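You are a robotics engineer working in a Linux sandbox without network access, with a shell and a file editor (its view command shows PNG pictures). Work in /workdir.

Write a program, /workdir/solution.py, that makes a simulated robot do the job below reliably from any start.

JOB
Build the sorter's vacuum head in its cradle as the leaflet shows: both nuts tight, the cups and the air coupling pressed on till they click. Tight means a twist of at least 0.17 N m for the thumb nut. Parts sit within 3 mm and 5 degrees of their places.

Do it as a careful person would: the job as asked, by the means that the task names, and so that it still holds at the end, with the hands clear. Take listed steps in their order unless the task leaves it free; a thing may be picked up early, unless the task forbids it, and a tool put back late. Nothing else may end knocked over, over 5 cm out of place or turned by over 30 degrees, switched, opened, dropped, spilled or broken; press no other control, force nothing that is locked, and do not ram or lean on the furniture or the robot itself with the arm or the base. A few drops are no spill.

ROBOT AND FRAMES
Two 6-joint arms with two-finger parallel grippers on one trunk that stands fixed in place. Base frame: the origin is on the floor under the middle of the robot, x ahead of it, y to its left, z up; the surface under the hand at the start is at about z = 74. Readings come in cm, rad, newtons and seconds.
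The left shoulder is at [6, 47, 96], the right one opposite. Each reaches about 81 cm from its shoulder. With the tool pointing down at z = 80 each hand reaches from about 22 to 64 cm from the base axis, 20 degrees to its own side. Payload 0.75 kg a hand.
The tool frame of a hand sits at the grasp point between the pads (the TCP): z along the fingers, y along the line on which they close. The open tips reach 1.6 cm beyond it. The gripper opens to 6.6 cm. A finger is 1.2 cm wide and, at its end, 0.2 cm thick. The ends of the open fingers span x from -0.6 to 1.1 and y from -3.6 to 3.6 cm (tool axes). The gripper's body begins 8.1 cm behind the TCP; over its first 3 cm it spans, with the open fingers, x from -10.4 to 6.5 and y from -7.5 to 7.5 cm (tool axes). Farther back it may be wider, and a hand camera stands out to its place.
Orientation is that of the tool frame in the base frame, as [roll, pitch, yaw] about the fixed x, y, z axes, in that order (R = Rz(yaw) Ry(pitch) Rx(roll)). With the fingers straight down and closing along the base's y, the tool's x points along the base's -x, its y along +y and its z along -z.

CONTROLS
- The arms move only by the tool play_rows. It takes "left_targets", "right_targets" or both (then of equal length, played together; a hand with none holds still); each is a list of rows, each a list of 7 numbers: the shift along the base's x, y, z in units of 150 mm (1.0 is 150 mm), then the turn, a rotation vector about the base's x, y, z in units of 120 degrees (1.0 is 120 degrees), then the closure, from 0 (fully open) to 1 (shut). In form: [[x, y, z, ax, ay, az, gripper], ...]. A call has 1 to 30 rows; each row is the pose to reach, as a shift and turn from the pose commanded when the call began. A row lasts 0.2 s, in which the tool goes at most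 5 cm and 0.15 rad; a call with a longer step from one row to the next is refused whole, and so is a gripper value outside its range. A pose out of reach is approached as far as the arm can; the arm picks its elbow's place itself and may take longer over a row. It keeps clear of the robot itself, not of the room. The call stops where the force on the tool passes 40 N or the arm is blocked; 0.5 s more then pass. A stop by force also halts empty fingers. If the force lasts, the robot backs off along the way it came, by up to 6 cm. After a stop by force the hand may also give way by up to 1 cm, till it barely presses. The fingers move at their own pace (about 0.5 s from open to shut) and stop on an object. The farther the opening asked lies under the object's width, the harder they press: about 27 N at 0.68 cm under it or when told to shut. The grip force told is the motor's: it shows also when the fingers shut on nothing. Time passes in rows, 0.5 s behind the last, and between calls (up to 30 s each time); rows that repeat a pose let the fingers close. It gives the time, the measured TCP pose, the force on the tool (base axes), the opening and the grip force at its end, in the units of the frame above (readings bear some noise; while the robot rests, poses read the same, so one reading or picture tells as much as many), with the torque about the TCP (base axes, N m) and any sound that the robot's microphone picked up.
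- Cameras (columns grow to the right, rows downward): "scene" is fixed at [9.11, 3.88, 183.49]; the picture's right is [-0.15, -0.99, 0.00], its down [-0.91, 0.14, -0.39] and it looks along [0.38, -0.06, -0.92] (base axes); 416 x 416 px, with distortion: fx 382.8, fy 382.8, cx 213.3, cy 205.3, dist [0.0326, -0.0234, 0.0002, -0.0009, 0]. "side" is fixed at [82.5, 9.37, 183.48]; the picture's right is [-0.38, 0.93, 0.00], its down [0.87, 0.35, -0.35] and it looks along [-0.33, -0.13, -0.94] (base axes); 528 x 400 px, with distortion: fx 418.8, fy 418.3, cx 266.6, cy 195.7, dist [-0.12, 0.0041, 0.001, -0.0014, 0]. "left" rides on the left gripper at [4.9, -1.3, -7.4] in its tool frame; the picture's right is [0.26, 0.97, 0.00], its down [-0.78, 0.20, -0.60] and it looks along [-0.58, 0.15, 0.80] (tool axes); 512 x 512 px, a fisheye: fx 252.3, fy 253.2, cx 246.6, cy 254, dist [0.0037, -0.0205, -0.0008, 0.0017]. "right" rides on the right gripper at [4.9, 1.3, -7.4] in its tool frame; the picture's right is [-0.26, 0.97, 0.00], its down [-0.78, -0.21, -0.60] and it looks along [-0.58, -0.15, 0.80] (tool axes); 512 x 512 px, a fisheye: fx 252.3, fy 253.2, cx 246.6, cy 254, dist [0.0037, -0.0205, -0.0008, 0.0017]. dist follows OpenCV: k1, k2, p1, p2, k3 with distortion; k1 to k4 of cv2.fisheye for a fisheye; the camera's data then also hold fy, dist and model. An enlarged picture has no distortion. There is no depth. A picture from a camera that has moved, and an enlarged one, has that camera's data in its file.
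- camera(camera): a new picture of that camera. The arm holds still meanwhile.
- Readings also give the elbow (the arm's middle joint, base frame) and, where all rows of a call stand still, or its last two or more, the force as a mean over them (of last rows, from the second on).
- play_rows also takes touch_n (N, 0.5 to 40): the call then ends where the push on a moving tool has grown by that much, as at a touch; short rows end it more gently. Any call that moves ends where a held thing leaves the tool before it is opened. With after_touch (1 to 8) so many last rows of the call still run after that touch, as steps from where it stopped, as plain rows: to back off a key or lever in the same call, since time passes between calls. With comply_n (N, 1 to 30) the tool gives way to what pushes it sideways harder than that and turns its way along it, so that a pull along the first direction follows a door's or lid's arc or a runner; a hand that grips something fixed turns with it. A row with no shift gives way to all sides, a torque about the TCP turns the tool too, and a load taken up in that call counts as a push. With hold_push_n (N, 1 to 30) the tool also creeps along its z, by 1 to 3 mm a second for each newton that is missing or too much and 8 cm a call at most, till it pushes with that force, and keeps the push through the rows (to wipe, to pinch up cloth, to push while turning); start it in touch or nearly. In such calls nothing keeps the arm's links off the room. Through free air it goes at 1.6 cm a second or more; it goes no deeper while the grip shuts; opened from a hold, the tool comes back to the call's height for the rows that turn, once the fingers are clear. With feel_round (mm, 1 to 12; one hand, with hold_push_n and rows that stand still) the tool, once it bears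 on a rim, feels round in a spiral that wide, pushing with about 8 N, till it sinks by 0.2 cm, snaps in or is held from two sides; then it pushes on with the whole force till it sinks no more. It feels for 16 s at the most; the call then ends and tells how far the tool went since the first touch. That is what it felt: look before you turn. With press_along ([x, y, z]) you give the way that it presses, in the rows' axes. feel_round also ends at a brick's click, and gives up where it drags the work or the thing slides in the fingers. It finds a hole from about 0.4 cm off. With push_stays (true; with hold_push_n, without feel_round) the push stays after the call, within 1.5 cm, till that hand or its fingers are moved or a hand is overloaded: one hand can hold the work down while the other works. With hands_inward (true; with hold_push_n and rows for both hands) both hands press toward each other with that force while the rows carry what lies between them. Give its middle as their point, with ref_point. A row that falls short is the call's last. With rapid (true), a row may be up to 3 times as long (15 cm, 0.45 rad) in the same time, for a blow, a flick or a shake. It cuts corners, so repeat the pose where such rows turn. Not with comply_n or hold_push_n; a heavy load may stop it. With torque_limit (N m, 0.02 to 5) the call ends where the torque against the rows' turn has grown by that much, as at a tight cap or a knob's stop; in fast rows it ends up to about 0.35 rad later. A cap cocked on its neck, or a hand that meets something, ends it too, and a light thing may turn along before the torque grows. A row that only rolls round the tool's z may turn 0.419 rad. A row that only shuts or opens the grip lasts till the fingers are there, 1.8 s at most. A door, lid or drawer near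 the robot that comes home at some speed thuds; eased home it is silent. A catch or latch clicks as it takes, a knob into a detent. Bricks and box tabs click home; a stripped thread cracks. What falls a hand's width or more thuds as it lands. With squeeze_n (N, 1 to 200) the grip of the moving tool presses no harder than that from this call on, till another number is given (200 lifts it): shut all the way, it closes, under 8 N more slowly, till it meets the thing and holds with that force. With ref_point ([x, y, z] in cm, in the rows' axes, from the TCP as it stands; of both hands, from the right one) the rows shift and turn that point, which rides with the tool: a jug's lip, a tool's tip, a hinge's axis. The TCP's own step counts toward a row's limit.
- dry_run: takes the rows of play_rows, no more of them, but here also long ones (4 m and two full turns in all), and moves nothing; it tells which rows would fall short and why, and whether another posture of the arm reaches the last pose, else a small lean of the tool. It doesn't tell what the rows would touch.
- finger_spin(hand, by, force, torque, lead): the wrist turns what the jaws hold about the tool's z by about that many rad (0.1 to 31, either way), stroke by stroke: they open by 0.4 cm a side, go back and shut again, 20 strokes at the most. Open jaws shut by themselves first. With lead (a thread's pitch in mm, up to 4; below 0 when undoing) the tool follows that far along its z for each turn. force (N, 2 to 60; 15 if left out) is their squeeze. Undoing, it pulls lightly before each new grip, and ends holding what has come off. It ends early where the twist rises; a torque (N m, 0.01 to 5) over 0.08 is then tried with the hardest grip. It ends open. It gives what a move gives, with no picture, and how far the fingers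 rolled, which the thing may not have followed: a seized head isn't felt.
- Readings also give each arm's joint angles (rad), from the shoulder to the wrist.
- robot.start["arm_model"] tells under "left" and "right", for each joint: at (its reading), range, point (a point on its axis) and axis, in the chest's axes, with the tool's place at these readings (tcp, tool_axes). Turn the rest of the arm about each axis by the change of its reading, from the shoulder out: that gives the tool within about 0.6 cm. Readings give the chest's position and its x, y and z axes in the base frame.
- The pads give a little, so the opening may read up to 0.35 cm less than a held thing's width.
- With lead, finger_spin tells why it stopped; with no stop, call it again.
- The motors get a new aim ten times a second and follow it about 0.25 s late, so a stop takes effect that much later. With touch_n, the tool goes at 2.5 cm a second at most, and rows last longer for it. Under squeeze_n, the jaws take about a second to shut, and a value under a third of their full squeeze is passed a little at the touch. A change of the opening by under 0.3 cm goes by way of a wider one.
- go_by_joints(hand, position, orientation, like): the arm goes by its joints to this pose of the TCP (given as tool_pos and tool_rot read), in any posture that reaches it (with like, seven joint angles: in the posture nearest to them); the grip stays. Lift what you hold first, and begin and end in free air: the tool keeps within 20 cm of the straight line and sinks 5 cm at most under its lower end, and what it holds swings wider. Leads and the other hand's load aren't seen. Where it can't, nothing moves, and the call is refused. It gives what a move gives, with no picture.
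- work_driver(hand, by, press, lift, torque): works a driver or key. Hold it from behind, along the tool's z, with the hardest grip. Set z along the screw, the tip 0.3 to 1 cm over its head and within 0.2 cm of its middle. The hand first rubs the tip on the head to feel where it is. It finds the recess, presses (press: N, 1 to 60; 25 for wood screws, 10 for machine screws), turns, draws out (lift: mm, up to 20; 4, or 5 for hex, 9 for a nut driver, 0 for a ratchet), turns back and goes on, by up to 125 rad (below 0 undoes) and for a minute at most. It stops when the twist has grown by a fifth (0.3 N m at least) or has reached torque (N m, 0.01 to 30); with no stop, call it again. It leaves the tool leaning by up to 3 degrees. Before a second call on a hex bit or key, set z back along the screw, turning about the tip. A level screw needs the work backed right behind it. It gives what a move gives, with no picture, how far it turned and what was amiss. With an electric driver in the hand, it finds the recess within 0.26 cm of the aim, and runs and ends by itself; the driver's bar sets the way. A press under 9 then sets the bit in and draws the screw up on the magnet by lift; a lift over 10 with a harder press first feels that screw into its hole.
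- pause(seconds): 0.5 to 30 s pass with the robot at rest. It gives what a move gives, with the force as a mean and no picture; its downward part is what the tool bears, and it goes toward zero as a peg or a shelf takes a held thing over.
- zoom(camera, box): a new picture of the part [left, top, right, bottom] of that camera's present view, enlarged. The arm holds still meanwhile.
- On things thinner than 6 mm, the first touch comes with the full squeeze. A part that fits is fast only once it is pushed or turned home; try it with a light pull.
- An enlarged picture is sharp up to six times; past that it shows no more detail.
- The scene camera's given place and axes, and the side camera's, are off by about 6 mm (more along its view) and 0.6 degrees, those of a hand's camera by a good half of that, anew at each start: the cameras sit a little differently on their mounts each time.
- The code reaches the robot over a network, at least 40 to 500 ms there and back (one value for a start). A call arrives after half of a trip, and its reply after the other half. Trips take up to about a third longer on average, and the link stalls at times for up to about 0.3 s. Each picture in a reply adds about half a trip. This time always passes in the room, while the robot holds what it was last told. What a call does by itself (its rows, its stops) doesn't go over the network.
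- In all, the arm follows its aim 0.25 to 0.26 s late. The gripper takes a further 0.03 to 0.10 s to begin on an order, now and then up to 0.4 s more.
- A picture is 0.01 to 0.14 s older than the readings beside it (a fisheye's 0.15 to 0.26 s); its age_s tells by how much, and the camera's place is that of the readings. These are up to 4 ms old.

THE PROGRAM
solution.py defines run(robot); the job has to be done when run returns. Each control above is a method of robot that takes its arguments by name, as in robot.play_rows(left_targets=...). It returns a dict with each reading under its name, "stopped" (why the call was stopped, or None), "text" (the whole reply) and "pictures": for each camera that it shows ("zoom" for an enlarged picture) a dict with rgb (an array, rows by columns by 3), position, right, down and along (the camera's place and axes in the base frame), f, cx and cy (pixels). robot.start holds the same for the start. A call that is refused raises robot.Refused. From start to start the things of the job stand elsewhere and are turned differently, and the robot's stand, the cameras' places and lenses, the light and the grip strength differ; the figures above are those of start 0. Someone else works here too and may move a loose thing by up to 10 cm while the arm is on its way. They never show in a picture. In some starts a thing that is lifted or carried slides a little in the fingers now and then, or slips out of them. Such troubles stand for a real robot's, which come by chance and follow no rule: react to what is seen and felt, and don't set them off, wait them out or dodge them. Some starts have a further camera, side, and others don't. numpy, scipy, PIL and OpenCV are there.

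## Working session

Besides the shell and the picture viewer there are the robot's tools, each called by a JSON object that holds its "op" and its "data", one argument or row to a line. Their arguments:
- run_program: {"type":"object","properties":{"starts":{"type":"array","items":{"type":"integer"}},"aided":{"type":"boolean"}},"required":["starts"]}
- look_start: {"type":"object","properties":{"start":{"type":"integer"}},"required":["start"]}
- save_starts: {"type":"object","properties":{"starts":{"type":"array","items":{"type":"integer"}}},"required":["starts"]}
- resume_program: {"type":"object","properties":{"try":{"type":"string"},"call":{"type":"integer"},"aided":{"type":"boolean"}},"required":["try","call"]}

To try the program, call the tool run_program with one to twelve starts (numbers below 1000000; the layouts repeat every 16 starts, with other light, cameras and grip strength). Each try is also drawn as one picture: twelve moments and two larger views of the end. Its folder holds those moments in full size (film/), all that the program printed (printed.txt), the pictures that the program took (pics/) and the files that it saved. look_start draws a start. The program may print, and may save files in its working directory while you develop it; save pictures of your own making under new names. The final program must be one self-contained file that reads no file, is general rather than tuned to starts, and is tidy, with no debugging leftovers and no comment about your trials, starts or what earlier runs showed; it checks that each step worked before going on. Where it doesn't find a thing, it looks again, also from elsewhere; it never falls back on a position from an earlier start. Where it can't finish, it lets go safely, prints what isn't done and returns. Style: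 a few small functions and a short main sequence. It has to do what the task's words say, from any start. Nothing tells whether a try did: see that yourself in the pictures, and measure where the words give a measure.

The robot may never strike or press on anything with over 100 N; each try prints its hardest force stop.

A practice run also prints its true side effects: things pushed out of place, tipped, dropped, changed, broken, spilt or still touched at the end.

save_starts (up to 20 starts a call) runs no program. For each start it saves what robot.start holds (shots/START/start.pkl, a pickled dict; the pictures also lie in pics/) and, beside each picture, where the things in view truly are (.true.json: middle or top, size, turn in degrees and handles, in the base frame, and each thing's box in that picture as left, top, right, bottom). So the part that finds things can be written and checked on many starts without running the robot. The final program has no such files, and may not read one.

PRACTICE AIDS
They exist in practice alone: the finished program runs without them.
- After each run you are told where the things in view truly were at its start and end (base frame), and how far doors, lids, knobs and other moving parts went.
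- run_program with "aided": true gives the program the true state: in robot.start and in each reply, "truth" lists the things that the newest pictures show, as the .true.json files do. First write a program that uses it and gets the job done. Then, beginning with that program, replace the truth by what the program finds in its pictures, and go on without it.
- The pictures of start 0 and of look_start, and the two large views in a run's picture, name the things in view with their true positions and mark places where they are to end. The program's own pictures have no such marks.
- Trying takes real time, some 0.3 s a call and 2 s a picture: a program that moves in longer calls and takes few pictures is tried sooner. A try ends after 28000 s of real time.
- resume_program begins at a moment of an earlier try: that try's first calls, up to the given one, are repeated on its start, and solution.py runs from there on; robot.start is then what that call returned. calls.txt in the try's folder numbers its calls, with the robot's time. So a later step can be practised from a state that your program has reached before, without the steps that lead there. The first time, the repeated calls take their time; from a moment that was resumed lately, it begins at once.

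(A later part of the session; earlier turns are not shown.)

```bash
cd /workdir && cat build.sh final.sh && cat job.py
```

```text
#!/bin/bash
# build.sh [extra files...] : debug build -> solution.py ; STOP=name stops after that checkpoint
cd /workdir; cat kin.py vis.py things.py see.py arm.py plan.py job.py dbg.py "$@" > solution.py
[ -n "$STOP" ] && echo "STOP='$STOP'" >> solution.py
python -m py_compile solution.py && wc -l solution.py
#!/bin/bash
cd /workdir; cat kin.py vis.py things.py see.py arm.py plan.py job.py | grep -v '#D$' > solution.py; python -m py_compile solution.py && wc -l solution.py


# ---------------------------------------------------------------- handling a part

# rise: how far above its seat a part first meets it; push: in newtons; clicks: whether it snaps home.
Fit = collections.namedtuple('Fit', 'rise push clicks')
FITS = {'block': Fit(1.42, 8, False), 'coupling': Fit(1.2, 12, True), 'stem': Fit(1.8, 8, False),
        'keeper': Fit(4.0, 6, False), 'nut': Fit(1.1, 6, False), 'cup': Fit(1.2, 14, True)}


def without(things, *those):
    return [thing for thing in things if thing not in those]


def close_look(arm, part, *poses, margin=30):
    return arm.look(np.vstack([carry(pose, part.points) for pose in poses]) if part.round else None, margin)


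def inspect(arm, part, things):
    """Measure how a loose part rests, from close by."""
    others, guesses = without(things, part), [(0.03, part.pose)]
    view = close_look(arm, part, part.pose, margin=55)
    if part.round:
        fits = spot(view, part.name, others, part.middle, 2.5, 0.08)
        if fits[0][0] < 0.2:
            raise Trouble(f'the {part.name} is not where it was')
        for attitude in (1, 0, -1):
            guesses += [(0.5 * (score - fits[0][0]), pose) for score, pose in fits if round(pose[2, 2]) == attitude][:2]
    results = []
    for bonus, guess in guesses:
        up = guess[2, :3] ** 2
        pose, share = locate(view, part.solids, guess, [*(0.7 - 0.67 * up), *(0.004 + 0.1 * up)], others)
        results.append((share + bonus, pose))
    share, pose = max(results, key=lambda result: result[0])
    note('inspect', part.name, show(wgap(part.pose, pose)), ' '.join('%.2f%s' % (s, 'LU^'[[0, -1, 1].index(round(p[2, 2]))]) for s, p in results), 'spot %.2f' % (fits[0][0] if part.round else 0)); snap(view, [(part.solids, pose)], 'inspect')  #D
    if share < 0.55:
        raise Trouble(f'the {part.name} is not where it was')
    part.pose = pose


def take(arm, part, stance, grasp):
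    """Grip a part and lift it; gives its frame in the tool's."""
    pose = stance @ grasp
    pose = raised(pose, max(0, TABLE + 0.05 - carry(pose, hand_points(0))[:, 2].min()))
    arm.grip(part.width + 1.4, squeeze_n=200)
    arm.slide(raised(pose, HOVER))
    arm.lower(pose)
    say(arm, 'down', pose)  #D
    arm.grip(0)
    say(arm, 'shut', pose)  #D
    if not 0.55 * part.width < arm.width < part.width + 0.3:
        raise Trouble(f'the fingers missed the {part.name}')
    held = inv(arm.pose) @ stance
    held[1, 3] = 0
    arm.slide(raised(pose, HOVER + 1))
    arm.weigh()
    return held


def bring(arm, part, held, pose, things):
    arm.travel(pose @ inv(held), without(things, part), carry(held, part.points))
    if arm.width < 0.4 * part.width:
        raise Trouble(f'the {part.name} slipped out of the fingers')


def let_go(arm, part):
    arm.load[:] = 0
    arm.relax()
    arm.grip(max(arm.width, part.width) + 0.8)
    arm.slide(raised(arm.goal, HOVER))
    arm.grip(6.6)


def put_down(arm, part, held, pose, things):
    bring(arm, part, held, raised(pose, HOVER), things)
    arm.lower(raised(pose, -0.1) @ inv(held))
    say(arm, 'put', pose @ inv(held))  #D
    part.pose = pose
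    let_go(arm, part)


def line_up(arm, part, held, seat, base, things):
    """From one picture: the part's frame in the tool's, and the seat's place as this arm knows the room."""
    view = close_look(arm, part, arm.pose @ held, seat, margin=60)
    slip = [0.2, 0.05, 0.2, 0.02, 0.08, 0.005] if part.round else [0.5, 0.1, 0.3, 0.03, 0.1, 0.01]
    part.pose, share = locate(view, part.solids, arm.pose @ held, slip, reaches=(5, 3, 2, 1, 0.6, 0.4, 0.3))
    seen, fits = locate(view, base.solids, base.pose, [0.3, 0.3, 0.1, 0.002, 0.002, 0.005], above(things, base) + [part], step=0.15)
    note('line_up held %.2f' % share, show(gap(held, inv(arm.pose) @ part.pose)), 'base %.2f' % fits, show(wgap(base.pose, seen))); snap(view, [(part.solids, part.pose), (base.solids, seen)], 'lineup')  #D
    if share < 0.45:
        raise Trouble(f'the {part.name} has shifted in the fingers')
    return inv(arm.pose) @ part.pose, seen @ inv(base.pose) @ seat if fits > 0.5 else seat


def above(things, base):
    return [thing for thing in things if thing.fixed and thing.at[2] > base.at[2] + 0.5]


def press_home(arm, part, pose):
    """Press the held part down to a tool pose, feeling for the way in where it bears on a rim."""
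    rise, push, clicks = FITS[part.name]
    arm.sounds = ''
    for feel in (clicks, True, False):
        if feel:
            arm.play([arm.goal] * 3, hold_push_n=push, press_along=[0, 0, -1], feel_round=3)
        else:
            arm.play([arm.goal] * int(6 + 3 * rise), hold_push_n=push, press_along=[0, 0, -1])
        say(arm, 'felt' if feel else 'pushed', pose, arm.last)  #D
        if arm.width < 0.4 * part.width:
            raise Trouble(f'the {part.name} slipped out of the fingers')
        if arm.sounds if clicks else (arm.pose - pose)[2, 3] < 0.2 * rise:
            return True
    return False


def insert(arm, part, held, seat, base, things):
    rise = FITS[part.name].rise
    bring(arm, part, held, raised(seat, rise + 3.5), things)
    for _ in range(3):
        arm.lower(raised(seat, rise + 1.2) @ inv(held))
        held, aim = line_up(arm, part, held, seat, base, things)
        arm.lower(raised(aim, rise + 0.2) @ inv(held))
        say(arm, 'near', raised(aim, rise + 0.2) @ inv(held))  #D
        if press_home(arm, part, aim @ inv(held)):
            part.pose = seat
            return
        arm.slide(raised(seat, rise + 3) @ inv(held))
    raise Trouble(f'the {part.name} does not go in')


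def seated(arm, part, seat, base, things):
    """Look whether a part sits at its seat, and note where it is."""
    rise, others = FITS[part.name].rise, without(above(things, base), part)
    view = close_look(arm, part, seat, raised(seat, rise), margin=60)
    screens = [thing for thing in others if thing.name != 'stem' or part.name != 'cup'] + [base]
    spread = [0.15, 0.15, 0.3, 0.04, 0.04, 0.005]
    fits = [locate(view, part.solids, raised(seat, z), spread, screens, (1.5, 1, 0.6, 0.4, 0.3)) for z in np.arange(0, rise + 0.3, 0.35)]
    pose, share = max(fits, key=lambda fit: fit[1])
    seen, _ = locate(view, base.solids, base.pose, [0.3, 0.3, 0.1, 0.002, 0.002, 0.005], others + [Thing(part.name, pose)], step=0.15)
    part.pose = base.pose @ inv(seen) @ pose
    off = gap(seat, part.pose)
    note('seated', part.name, '%.2f' % share, show(off), 'base %.2f' % _, show(wgap(base.pose, seen)), [round(f[1], 2) for f in fits]); snap(view, [(part.solids, pose), (base.solids, seen)], 'seated')  #D
    if share < 0.45:
        raise Trouble(f'the {part.name} is not to be seen at its place')
    return norm(off[:2]) < 0.3 and off[2] < 0.25 and norm(off[3:5]) < 0.08


# ---------------------------------------------------------------- turning a nut

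def nut_hold(arm, nut, roll):
    """The tool pose that rolls about a nut's middle, as upright as the arm can reach."""
    at = nut.at + 1.6 * UP
    poses = (frame(at, lean(heading(arm.hand, at), tilt) @ rz(roll)) @ frame(-0.9 * UP) for tilt in range(6, 16))
    return next(pose for pose in poses if arm.reaches(pose, 0.02))


def straddle(arm, nut, roll):
    """Open the fingers and set them round the nut anew."""
    arm.grip(3.5)
    arm.slide(raised(arm.goal, 2.5))
    arm.roll(roll - ik(arm.hand, arm.goal)[5])
    arm.slide(raised(nut_hold(arm, nut, roll), 2.5))
    arm.lower(nut_hold(arm, nut, roll))
    arm.ways[:5] = 0
    say(arm, 'straddle', arm.goal)  #D


def run_down(arm, nut, fresh):
    """Turn a nut with light strokes until the twist rises."""
    straddle(arm, nut, -1.3)
    for stroke in range(30):
        arm.grip(0, squeeze_n=10)
        if arm.width < 1.5:
            raise Trouble('the fingers missed the nut')
        stopped = arm.roll(2.6, 0.2, bear=0.5 * (fresh and stroke < 3), torque_limit=0.22)
        say(arm, 'stroke %d twist %.2f' % (stroke, arm.twist), arm.goal, arm.last)  #D
        if stopped or arm.twist > 0.17:
            return
        arm.grip(3.5)
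        arm.roll(-2.6)
    raise Trouble('the nut does not run down')


def firm_up(arm, nut):
    """Twist a nut in small steps with a hard grip; tells whether it held out against well over the twist asked for."""
    straddle(arm, nut, -0.4)
    arm.grip(0, squeeze_n=24)
    twists = []
    while len(twists) < 6 or len(twists) < 16 and max(twists[-3:]) > 0.25:
        if arm.roll(0.05) or arm.width < 1.5:
            break
        twists.append(arm.twist)
        if np.sum(np.greater(twists, 0.3)) >= 4:
            break
    note('firm', np.round(twists, 2))  #D
    arm.relax()
    return np.sum(np.greater(twists, 0.3)) >= 4


# ---------------------------------------------------------------- the work bench

LOOSE = ['keeper', 'block', 'coupling'] + 4 * ['stem'] + 4 * ['cup'] + 2 * ['nut']


class Bench:
    """The robot, and what it knows of the things in front of it."""

    def __init__(self, robot):
        self.arms, self.things = [Arm(robot, hand) for hand in SIDE], []
        self.cameras = [Camera(robot, name) for name in ('scene', 'side') if name in robot.start['pictures']]

    def named(self, name, fixed=True):
        return [thing for thing in self.things if thing.name == name and thing.fixed == fixed]

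    def clear(self, but=None):
        for arm in without(self.arms, but):
            arm.park(self.things)

    def room_sights(self):
        wide = [(camera.look(), np.array([55, 0]), 45) for camera in self.cameras]
        return wide, [(camera.look(square(near, 16), 6), np.array(near), 16)
                      for camera in self.cameras for near in itertools.product((38, 70), (-48, -16, 16, 48))]

    def hand_sights(self):
        sights = []
        for arm in self.arms:
            for x, y in ((38, 40), (62, 36), (50, 16), (36, 8)):
                near = np.array([x, y * SIDE[arm.hand], TABLE])
                arm.travel(aimed(arm, near, 26, 0, 15, 0), self.things, margin=6)
                sights.append((arm.look(), near, 20))
            arm.park(self.things)
        return sights

    def set_up(self):
        """Find the cradle, and by it correct the arms and the cameras."""
        self.clear()
        for arm in self.arms:
            find_mount(arm)
        fits = [find('cradle', [(camera.look(), np.array([55, 0]), 45)], []) for camera in self.cameras]
        cradle, score = max(fits, key=lambda fit: fit[1])
        if score < 0.5:
            cradle, score = find('cradle', self.hand_sights(), [])
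        if score < 0.4:
            raise Trouble('the cradle is not to be seen')
        cradle = Thing('cradle', calibrate(self.arms, cradle.pose))
        for camera, (seen, score) in zip(self.cameras, fits):
            camera.shift = (cradle.at - seen.at) * (score > 0.5)
        note('cradle', cradle.at, [c.shift for c in self.cameras], [np.degrees(a.offsets).round(1) for a in self.arms])  #D
        cradle.fixed, self.things = True, [cradle]
        self.survey()

    def survey(self, needed=None, doubt=False):
        """Find all loose parts anew; the hands look too where the room's cameras leave doubt."""
        self.clear()
        wide, near = self.room_sights()
        if not self.sort_out(wide, near, needed) or doubt:
            sights = self.hand_sights()
            self.sort_out(wide + sights, near + sights, needed)

    def sort_out(self, wide, near, needed):
        """Find the parts in the sights; tells whether the ones needed were found."""
        self.things = [thing for thing in self.things if thing.fixed]
        wanted, missing = collections.Counter(LOOSE) - collections.Counter(thing.name for thing in self.things), set()
        self.furnish('leaflet', wide, carry(self.things[0].pose, (0, 25, 0)), 16)
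        for name in wanted.elements():
            part, score = find(name, wide if KINDS[name].slant is None else near, self.things)
            note('found', name, part.at, '%.2f' % score, 'up %.1f' % part.pose[2, 2], 'yaw %.0f' % np.degrees(np.arctan2(part.pose[1, 0], part.pose[0, 0])))  #D
            if score < 0.42:
                missing.add(name)
                continue
            self.things.append(part)
            if name == 'keeper' and not self.named('stand'):
                self.things.append(Thing('stand', part.pose))
                self.things[-1].fixed = True
            if name == 'stem':
                self.furnish('rack', wide, part.at, 12)
        return needed not in missing if needed else not missing

    def furnish(self, name, wide, near, half):
        """Find something that stays where it is, unless it is known already."""
        if not self.named(name):
            thing, score = find(name, [(view, near, half) for view, _, _ in wide], self.things)
            note('furnish', name, thing.at, '%.2f' % score)  #D
            thing.fixed = True
            self.things += [thing] * (score > 0.45)

    def move(self, parts, goal, base):
        """Take one of the parts a leg further towards its goal; gives the arm and the part once it is there."""
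        part, (_, arm, grasp, source, target), last = route(self.arms, parts, goal, self.things)
        note('route', part.name, part.at, arm.hand, 'tilt %.0f' % np.degrees(np.arccos(-(source @ grasp)[2, 2])), np.degrees(ik(arm.hand, source @ grasp)).round(), '->', target[:3, 3], np.degrees(ik(arm.hand, target @ grasp)).round(), last, '%.1f' % _)  #D
        self.clear(but=arm)
        arm.travel(raised(source @ grasp, HOVER), self.things)
        inspect(arm, part, self.things)
        stance = min(stances(part, part.pose), key=lambda stance: norm(gap(source, stance)[3:]))
        off = gap(source, stance)
        if norm(off[:3]) > 1.5 or norm(off[3:]) > 0.25 or not arm.reaches(stance @ grasp):
            return None, part
        held = take(arm, part, stance, grasp)
        try:
            if not last:
                put_down(arm, part, held, target, self.things)
                return None, part
            insert(arm, part, held, target, base, self.things)
        except Trouble:
            if arm.width > 0.4 * part.width:
                arm.slide(raised(arm.goal, 3))
                put_down(arm, part, held, stance, self.things)
            raise
        let_go(arm, part)
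        return arm, part

    def back_off(self):
        """Open the hands, lift them and take them out of the way."""
        for arm in self.arms:
            for _ in range(3):
                try:
                    arm.load[:] = 0
                    if arm.closure:
                        arm.grip(min(arm.width + 1, 6.6), squeeze_n=200)
                        arm.slide(raised(arm.goal, 4))
                        arm.grip(6.6)
                    arm.park(self.things)
                    break
                except Trouble as trouble:
                    print(trouble)

    def fit(self, name, base, at):
        """Bring a part of this name to its seat on a base, and see that it is there."""
        seat, troubles = base.pose @ frame(at), 0
        goal = self.tipped(seat) if name == 'block' else seat
        for _ in range(14):
            try:
                if not self.named(name, fixed=False):
                    raise Trouble(f'no {name} is to be seen')
                arm, part = self.move(self.named(name, fixed=False), goal, base)
                if arm and seated(arm, part, seat, base, self.things):
                    part.pose, part.fixed = part.pose if name == 'block' else seat, True
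                    return part
            except Trouble as trouble:
                print(trouble)
                troubles += 1
                self.back_off()
                if troubles > 5:
                    break
                self.survey(name, doubt=troubles == 3)
        raise Trouble(f'a {name} could not be brought to its place')

    def tipped(self, seat):
        """The block's seat, tipped towards the robot as far as the left arm needs to reach it."""
        grasp = grasps(Thing('block', seat))[0]
        poses = [seat @ frame((0, -1.8, 0), turn([a, 0, 0])) @ frame((0, 1.8, 0)) for a in np.radians(np.arange(11))]
        return next((pose for pose in poses if self.arms[0].reaches(pose @ grasp, 0.01)), poses[-1])

    def tighten(self, nut, block):
        arm = min(self.arms, key=lambda arm: norm(nut.at - shoulder(arm.hand)))
        nut.pose = seat = raised(nut.pose, block.at[2] + KEEPER_TOP - nut.at[2])
        self.clear(but=arm)
        arm.travel(raised(nut_hold(arm, nut, -1.3), 3), self.things)
        for attempt in range(8):
            run_down(arm, nut, fresh=attempt == 0)
            if firm_up(arm, nut):
                let_go(arm, nut)
                if seated(arm, nut, seat, block, self.things):
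                    nut.pose = seat
                    return
                nut.pose = seat
        raise Trouble('a nut is not tight')


KEEPER_TOP = 3.1


def build(bench):
    bench.set_up()
    checkpoint(bench, 'setup')  #D
    block = bench.fit('block', bench.named('cradle')[0], (0, 0, PLATE))
    checkpoint(bench, 'block')  #D
    bench.fit('coupling', block, (0, PORT, 1.45))
    checkpoint(bench, 'coupling')  #D
    for x in HOLES:
        bench.fit('stem', block, (x, 0, 0.8))
        checkpoint(bench, 'stem')  #D
    bench.fit('keeper', block, (0, 0, BLOCK_TOP))
    checkpoint(bench, 'keeper')  #D
    for x in STUDS:
        bench.tighten(bench.fit('nut', block, (x, 0, KEEPER_TOP + 0.6)), block)
        checkpoint(bench, 'nut')  #D
    for x in HOLES:
        bench.fit('cup', block, (x, 0, 5.4))
        checkpoint(bench, 'cup')  #D


def run(robot):
    robot = Timed(robot)  #D
    bench = Bench(robot)
    try:
        build(bench)
        print('The vacuum head is built.')
    except Trouble as trouble:
        print(f'The vacuum head is not finished: {trouble}.')
    except Enough: pass  #D
    finally: finish(robot)  #D
    bench.back_off()
```

```bash
cd /workdir && cat arm.py plan.py dbg.py
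```

```text
# ---------------------------------------------------------------- the arms

SAG, FRICTION = np.array([[0, 22, 9, 0, 1, 0], [2, 17, 7, 3, 4, 2]]) / 1000
WRIST_STIFFNESS = 10.4


class Trouble(Exception):
    """A step did not work."""


def reachable(hand, pose, offsets=0.0, spare=0.0):
    """Whether the joints keep clear of their limits and of the wrist's dead point."""
    q = ik(hand, pose) - offsets
    return q[1] < 1.2 - spare and q[2] > 0.42 and abs(q[3]) < 2.0 and 0.25 < q[4] < 2.1 and abs(q[5]) < 2.9


def spaced(poses, stride, swing):
    """Thin a dense path out to rows that start and end gently."""
    steps = [max(norm(g[:3]) / stride, norm(g[3:]) / swing) for g in map(gap, poses, poses[1:])]
    way = np.r_[0, np.cumsum(steps)]
    count = int(way[-1]) + 2
    pace = np.minimum(np.minimum(np.arange(count) + 1, count - np.arange(count)) / 2, 1)
    return [poses[i] for i in np.minimum(np.searchsorted(way, way[-1] * np.cumsum(pace) / pace.sum() - 1e-9), len(steps))]


def line(start, goal, count=100):
    x = gap(start, goal)
    return [nudged(start, t * x) for t in np.linspace(0, 1, count + 1)]


class Arm:
    """An arm and its camera. Poses are true ones: the readings corrected by the joints' offsets."""

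    def __init__(self, robot, hand):
        self.robot, self.hand, self.reading = robot, hand, robot.start
        self.offsets, self.load, self.closure = np.zeros(6), np.zeros(6), 0.0
        self.camera, self.sounds = Camera(robot, hand), ''
        self.mount = self.told_mount = inv(tool(hand, robot.start)) @ self.camera.pose
        self.relax()

    @property
    def angles(self):
        return ik(self.hand, tool(self.hand, self.reading)) + self.offsets

    @property
    def pose(self):
        return fk(self.hand, self.angles)

    @property
    def width(self):
        return self.reading[self.hand + '_width']

    @property
    def force(self):
        return np.array(self.reading[self.hand + '_wrist_force'])

    @property
    def twist(self):
        """The torque of the last joint, from how far it lags behind its command."""
        return WRIST_STIFFNESS * (ik(self.hand, self.command) + self.offsets - self.angles)[5]

    def reaches(self, pose, spare=0.0):
        return reachable(self.hand, pose, self.offsets, spare)

    def order(self, pose):
        """The command that brings the soft joints to rest at a pose, allowing for weight and friction."""
        q = ik(self.hand, pose)
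        moving = ((q - self.turning) * self.ways > 0) | (np.abs(q - self.turning) > 0.004)
        self.ways[moving], self.turning[moving] = np.sign(q - self.turning)[moving], q[moving]
        reach = norm((pose[:3, 3] - shoulder(self.hand))[:2]) / 60
        lag = (SAG - FRICTION * self.ways) * [1, reach, 1, 1, 1, 1] + self.load
        self.goal = pose
        return fk(self.hand, q - self.offsets - lag)

    def relax(self):
        """Command the pose that the arm is in: it stops pressing, and later rows start from a known command."""
        self.ways, self.turning = np.zeros(6), self.angles
        self.command = command = self.order(self.pose)
        self.reading = self.robot.go_by_joints(hand=self.hand, position=command[:3, 3].tolist(), like=self.reading[self.hand + '_joint angles'],
                                               orientation=Rotation.from_matrix(command[:3, :3]).as_euler('xyz').tolist())

    def play(self, poses, bear=0.0, **options):
        """Pass through poses, one a row, with the command lower by bear; gives the reason if it was stopped."""
        for first in range(0, len(poses), 25):
            commands = [raised(self.order(pose), -bear) for pose in poses[first:first + 25]]
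            here, self.command = self.command, commands[-1]
            rows = [[*(c - here)[:3, 3] / 15, *rotvec(c[:3, :3] @ here[:3, :3].T) / np.radians(120), self.closure] for c in commands]
            self.reading = reply = self.robot.play_rows(**{self.hand + '_targets': np.array(rows).tolist()}, **options)
            self.sounds += str(reply.get('heard', ''))
            self.last = reply  #D
            stopped = reply['stopped'] or 'out of reach' in reply['text'] and 'out of reach'
            if stopped or 'hold_push_n' in options:
                self.relax()
                break
        return stopped

    def follow(self, path, stride):
        stopped = self.play(spaced(path, stride, 0.1))
        if stopped:
            raise Trouble(f'the {self.hand} arm did not get there: {stopped}')

    def slide(self, goal, stride=2.0):
        """Move along a straight line."""
        self.follow(line(self.goal, goal), stride)

    def swing(self, *postures):
        """Move by the joints."""
        starts = (ik(self.hand, self.goal), *postures)
        self.follow([fk(self.hand, q) for a, b in zip(starts, postures) for q in np.linspace(a, b, 200)], 2.6)

    def lower(self, goal):
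        """Come down to a pose, taking out the joints' lag on the way."""
        self.slide(raised(goal, min(1.2, (self.goal - goal)[2, 3] / 2)))
        self.weigh()
        self.slide(goal, stride=1.0)

    def roll(self, angle, step=0.4, **options):
        """Turn the last joint alone."""
        count = int(abs(angle) / step) + 1
        return self.play([self.goal @ frame(R=rz(a)) for a in np.linspace(0, angle, count + 1)], **options)

    def travel(self, goal, things, load=(), margin=2.5):
        """Go to a pose, no higher and no further drawn in than the things in the way ask for."""
        points = np.array([*hand_points(self.width), *load])
        start, end = ik(self.hand, self.goal), ik(self.hand, goal)

        def room(q):
            P = carry(fk(self.hand, q), points)
            return min(clearance(P, things), P[:, 2].min() - TABLE)

        def drawn(q, up, back):
            return np.r_[ik(self.hand, frame(rz(q[0]) @ [-back, 0, up]) @ fk(self.hand, q))[:3], q[3:]]

        margin = min(margin, room(start) - 0.3, room(end) - 0.3)
        for detour in ((0, 0), (3, 0.5), (3, 5), (6, 1.5), (6, 10), (10, 4), (10, 15), (20, 12)):
            stops = [start, drawn(start, *detour), drawn(end, *detour), end]
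            if all(room(q) > margin for a, b, n in zip(stops, stops[1:], (5, 18, 5)) for q in np.linspace(a, b, n)):
                break
        self.swing(*stops[1:])

    def park(self, things):
        home = fk(self.hand, [0.45 * SIDE[self.hand], -0.7, 2.15, 0, 1.6, 0])
        if norm(gap(self.goal, home)) > 2:
            self.travel(home, things, margin=6)

    def weigh(self):
        """In free air, take what the joints are off by as due to the load."""
        self.load = np.clip(self.load + self.angles - ik(self.hand, self.goal), -0.08, 0.08)

    def grip(self, width, **options):
        self.closure = float(np.clip(1 - width / 6.6, 0, 1))
        return self.play([self.goal], **options)

    def look(self, points=None, margin=25):
        """A picture from the hand, enlarged round the given points."""
        self.camera.pose = self.pose @ self.mount
        view = self.camera.look(points, margin)
        view.angles = ik(self.hand, view.pose @ inv(self.told_mount))
        view.pose = fk(self.hand, view.angles + self.offsets) @ self.mount
        view.screens = [(whole_fingers(self.width), inv(self.mount))]
        return view


def find_mount(arm):
    """Where the camera really sits on the hand, from the outline of the fingers."""
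    view = arm.look(carry(arm.pose, [(0.3, y, 1) for y in (-3.6, 3.6)]))
    spread = [0.4] * 3 + [0.005] * 3
    pose, share, _ = fit_pose([view], fingers(arm.width), inv(arm.told_mount), spread, [5, 4, 3, 2, 1, 0.5, 0.3], step=0.1)
    arm.mount = inv(pose)
    return share


def edge_score(view, rows, pose):
    uv, ahead, outside = (view.pixels(carry(pose, rows[:, :3] + 0.01 * d)) for d in (0, rows[:, 3:6], rows[:, 6:9]))
    normal = unit((ahead - uv)[:, ::-1] * [1, -1])
    normal *= np.sign(np.sum(normal * (outside - uv), axis=1))[:, None]
    drop = view.colours((uv - 5 * normal)[None])[0] - view.colours((uv + 5 * normal)[None])[0]
    return np.sum(np.clip(np.sum(drop * rows[:, 9:12], axis=1), -30, 60) * view.shows(uv))


def sight_cradle(arm, cradle):
    """Measure the cradle from the hand, which may still be turned some degrees from where it is read."""
    view = arm.look()
    guess = inv(view.pose) @ cradle
    rows = visible_edges(CRADLE, guess, 0.8, view.screens)
    turns = itertools.product(np.arange(-0.15, 0.16, 0.03), repeat=3)
    guesses = sorted((frame(R=turn(t)) @ guess for t in turns), key=lambda g: -edge_score(view, rows, g))
    fits = [fit_pose([view], CRADLE, g, [3] * 3 + [0.1] * 3, [4, 3, 2, 1.5, 1, 0.6, 0.4], view.screens, 0.4) for g in guesses[:5]]
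    pose, share, information = max(fits, key=lambda fit: fit[1])
    weight = np.linalg.cholesky(inv(inv(information) + np.diag(np.repeat([0.05, 0.002], 3) ** 2))).T
    return (arm, view.angles, pose, weight), share


def fit_offsets(arms, sightings, cradle):
    """Set the joints' offsets that explain all sightings of the cradle, and give its place."""
    spread = np.r_[np.tile([0.03, 0.02, 0.03, 0.06, 0.03, 0.06], 2), 2, 2, 0.03]

    def misfit(x):
        for arm, offsets in zip(arms, x[:12].reshape(2, 6)):
            arm.offsets = offsets.copy()
        place = nudged(cradle, np.r_[x[12:14], 0, 0, 0, x[14]])
        errors = [weight @ gap(seen, inv(fk(arm.hand, q + arm.offsets) @ arm.mount) @ place) for arm, q, seen, weight in sightings]
        return np.concatenate([*errors, x / spread]), place

    return misfit(least_squares(lambda x: misfit(x)[0], np.zeros(15), x_scale=spread, loss='soft_l1', f_scale=2).x)[1]


def aimed(arm, target, distance, turned, tilt, roll):
    """The tool pose that points at a target from a distance."""
    side = SIDE[arm.hand]
    R = lean(heading(arm.hand, target) + turned * side, tilt, roll * side)
    return frame(target - distance * R[:, 2], R)


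def calibrate(arms, cradle):
    """Find what each arm's readings are off by, looking at the cradle from several postures."""
    sightings = []
    for arm in arms:
        for posture in ((20, 0, 40, 0), (13, 35, 38, 0), (13, -35, 38, 0), (13, 20, 32, 160)):
            arm.travel(aimed(arm, carry(cradle, (0, 1, 0)), *posture), [], margin=12)
            sighting, share = sight_cradle(arm, cradle)
            if share > 0.8:
                sightings.append(sighting)
        arm.park([])
    return fit_offsets(arms, sightings, cradle)


# ---------------------------------------------------------------- choosing grasps and routes

HOVER = 5.0
Leg = collections.namedtuple('Leg', 'cost arm grasp source target')


def grasps(part):
    """Tool poses in a part's frame."""
    if part.round:
        return [gripped(part.pinch * UP, lean(0, tilt)) for tilt in range(-180, 180, 5)]
    offset, tilt = {'block': (-0.6, 40), 'keeper': (-7.5, 33)}[part.name]
    return [gripped((offset, 0, part.pinch), lean(0, tilt, 180)),
            *(gripped(part.pinch * UP, lean(0, tilt, roll)) for tilt in (-15, 0, 15) for roll in (0, 180))]


def stances(part, pose):
    """The frames of a resting part that a grasp may refer to; the fingers close along their y."""
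    if not part.round:
        turns = [0, np.pi] if part.name == 'keeper' else [0]
    elif abs(pose[2, 2]) > 0.7:
        turns = np.radians(np.arange(0, 360, 10)) + np.arctan2(pose[0, 1], pose[0, 0])
    else:
        turns = np.array([0, np.pi]) + np.arctan2(pose[2, 1], pose[2, 0])
    return [pose @ frame(R=rz(a)) for a in turns]


def strain(arm, pose):
    """How awkward a tool pose is for an arm."""
    tilt = np.arccos(np.clip(-pose[2, 2], -1, 1))
    if tilt > 1.0 or not (arm.reaches(pose, 0.01) and arm.reaches(raised(pose, HOVER))):
        return np.inf
    q = np.abs(ik(arm.hand, pose) - arm.offsets)
    return 0.5 * tilt + 0.15 * q[3] + 0.08 * q[5] + 10 * max(q[1] - 1.14, 0) + 2 * max(0.45 - q[4], 0) + 2 * max(q[5] - 2.6, 0)


def holds(arms, part, pose, things, play):
    """For each arm and grasp that suits a part at a pose: the cost, and the best stance."""
    points, frames, found = hand_points(part.width + play), stances(part, pose), {}
    for arm, (index, grasp) in itertools.product(arms, enumerate(grasps(part))):
        best = np.inf
        for cost, stance in sorted(((strain(arm, stance @ grasp), stance) for stance in frames), key=lambda option: option[0]):
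            if cost >= best:
                break
            P = carry(stance @ grasp, points)
            room = min(clearance(P, things), (P[:, 2] - TABLE + 1.5 * (points[:, 2] > -1) - 0.3).min(), 1.2)
            if room > 0 and cost + 1.2 - room < best:
                best = cost + 1.2 - room
                found[arm, index] = best, stance
    return found


def rests(part, things):
    """Poses on free stretches of the table where a part can be put down to be taken anew."""
    size = norm(part.points, axis=1).max()
    for anchor in ((39, 0), (42, -28), (42, 28)):
        spots = [np.array([anchor[0] + x, anchor[1] + y, TABLE]) for x in range(-6, 7, 3) for y in range(-12, 13, 3)]
        at = max(spots, key=lambda p: min(clearance(p[None] + UP, things), size + 3) - 0.15 * norm(p[:2] - anchor))
        for attitude in attitudes(part.name)[::2 if part.round else 10]:
            pose = frame(at) @ attitude
            pose = raised(pose, TABLE - carry(pose, corners(part.solids))[:, 2].min())
            if clearance(carry(pose, part.points), things) > 1.5:
                yield pose


def easiest(part, sources, targets, after=0.0):
    """The cheapest leg between two sets of holds."""
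    arm, index = key = min(sources.keys() & targets.keys(), key=lambda k: sources[k][0] + targets[k][0], default=(None, 0))
    if arm is None:
        return Leg(np.inf, None, None, None, None)
    return Leg(sources[key][0] + targets[key][0] + 1.5 + after, arm, index, sources[key][1], targets[key][1])


def route(arms, parts, goal, things):
    """Choose one of the parts and the first leg of its way to a goal; tell also whether that leg ends there."""
    def others(part):
        return [thing for thing in things if thing is not part]

    sources = {part: holds(arms, part, part.pose, others(part), 1.4) for part in parts}
    targets = holds(arms, parts[0], goal, [thing for thing in things if thing not in parts], 0.8)
    options = [(part, easiest(part, sources[part], targets), True) for part in parts]
    if min(leg.cost for _, leg, _ in options) > 4.5:
        stops = [holds(arms, parts[0], pose, others(parts[0]), 1.4) for pose in rests(parts[0], others(parts[0]))]
        costs = [easiest(parts[0], stop, targets).cost for stop in stops]
        costs = [min(cost, *(easiest(parts[0], stop, *onward).cost for onward in zip(stops, costs))) for stop, cost in zip(stops, costs)]
        options += [(part, easiest(part, sources[part], *onward), False) for part in parts for onward in zip(stops, costs)]
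    part, leg, last = min(options, key=lambda option: option[1].cost)
    if leg.cost == np.inf:
        raise Trouble(f'no way to take the {part.name} to its place')
    return part, leg._replace(grasp=grasps(part)[leg.grasp]), last


import pickle, time, os, copy
from PIL import Image
np.set_printoptions(precision=2,suppress=True,linewidth=170)
_n=[0]; _log=open('log.txt','w'); _robot=[None]
def note(*a): print('%4d %4.0f'%(_robot[0].n,_robot[0].clock),*a,file=_log,flush=True)
_print=print
def print(*a,**k):
    if 'file' not in k: note('!!',*a); a=('[%d t=%.0f]'%(_robot[0].n,_robot[0].clock),*a)
    _print(*a,**k)
def snap(view,items,name):
    im=view.lens['rgb'].copy()
    for k,(solids,pose) in enumerate(items):
        pose=inv(view.pose)@pose
        rows=visible_edges(solids,pose,0.1 if view.focal[0]>500 else 0.3,getattr(view,'screens',()))
        uv=view.pixels(carry(pose,rows[:,:3]))
        for u,v in uv[view.shows(uv)]: im[int(round(v)),int(round(u))]=[(255,0,255),(0,255,255),(255,255,0),(255,128,0)][k%4]
    _n[0]+=1; f='o%04d_%s'%(_robot[0].n,name); Image.fromarray(im).save(f+'.jpg',quality=88)
    if KEEP: pickle.dump(dict(lens={k:v for k,v in view.lens.items() if k!='rgb'},png=cv2.imencode('.png',view.lens['rgb'])[1],pose=view.pose,table=view.table,screens=[p for _,p in view.screens],width=getattr(view,'width',6.6),poses=[p for _,p in items],things=[(t.name,t.pose,t.fixed) for t in _bench[0].things]),open(f+'.pkl','wb'))
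def show(x): return '[%s | %s]'%(' '.join('%.2f'%v for v in x[:3]),' '.join('%.1f'%v for v in np.degrees(x[3:])))
def wgap(A,B): return np.r_[B[:3,3]-A[:3,3],rotvec(B[:3,:3]@A[:3,:3].T)]
def say(arm,tag,goal=None,reply=None):
    r=arm.reading; h=arm.hand
    note(tag,h[0],arm.pose[:3,3] if goal is None else show(wgap(goal,arm.pose)),'F',np.round(r[h+'_wrist_force']).astype(int),'w',r[h+'_width'],extra(reply or r))
def extra(r):
    return ' / '.join(l for l in r['text'].split('\n') if not l.startswith(('clock','left_','right_','chest','left joints','right joints','stops so far','head pan'))).replace('; the commanded pose is now the measured one','').replace('the right tool went since the first touch','went').replace('the left tool went since the first touch','went').replace('it sank and bears again, or is held from two sides','SANK').replace(' hand)',')')
class Timed:
    def __init__(s,r): s.r=r; s.t={}; s.start=r.start; s.Refused=r.Refused; s.n=0; s.log=[]; s.clock=0; _robot[0]=s
    def __getattr__(s,k):
        f=getattr(s.r,k)
        def g(**kw):
            t=time.time(); out=f(**kw); a=s.t.setdefault(k,[0,0]); a[0]+=1; a[1]+=time.time()-t; s.n+=1; s.clock=out.get('clock',s.clock)
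            if 'heard' in out: note('heard',out['heard'])
            s.log.append((s.n,k,kw,{a:b for a,b in out.items() if a not in('pictures','truth')})); return out
        return g
class Enough(Exception): pass
_bench=[None]; _init=Bench.__init__
def _init2(s,robot): _bench[0]=s; _init(s,robot)
Bench.__init__=_init2
_look=Arm.look
def _look2(s,*a,**k):
    v=_look(s,*a,**k); v.width=s.width; return v
Arm.look=_look2
def state_of(bench):
    def cam(c): return dict(name=c.name,lens={**c.lens.lens,'rgb':c.lens.lens['rgb'].shape},pose=c.pose,shift=c.shift,table=c.table)
    arms=[{**{k:v for k,v in a.__dict__.items() if k not in('robot','camera','last')},'camera':cam(a.camera),'reading':{k:v for k,v in a.reading.items() if k not in('pictures','truth')}} for a in bench.arms]
    return dict(arms=arms,cameras=[cam(c) for c in bench.cameras],things=[(t.name,t.pose,t.fixed) for t in bench.things])
def checkpoint(bench,name):
    n=_robot[0].n; pickle.dump(state_of(bench),open('state%04d.pkl'%n,'wb')); note('== done',name,'real %.0f'%(time.time()-_t0))
    if name==STOP: raise Enough()
def restore(robot,path):
    S=pickle.load(open(path,'rb')); robot.n=int(path[-8:-4]); b=Bench.__new__(Bench); _bench[0]=b
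    def cam(d):
        c=Camera.__new__(Camera); c.__dict__.update(d); c.robot=robot; c.lens=View({**d['lens'],'rgb':np.zeros(d['lens']['rgb'],np.uint8)}); return c
    b.cameras=[cam(d) for d in S['cameras']]; b.arms=[]; b.things=[]
    for d in S['arms']:
        a=Arm.__new__(Arm); a.__dict__.update(d); a.robot=robot; a.camera=cam(d['camera']); b.arms.append(a)
    for name,pose,fixed in S['things']: b.things.append(Thing(name,pose)); b.things[-1].fixed=fixed
    return b
def finish(robot): pickle.dump(robot.log,open('calls.pkl','wb')); note('times',{k:(v[0],round(v[1])) for k,v in robot.t.items()},'real %.0f'%(time.time()-_t0),'cpu %.0f'%time.process_time())
_t0=time.time(); KEEP=True; STOP=None
```

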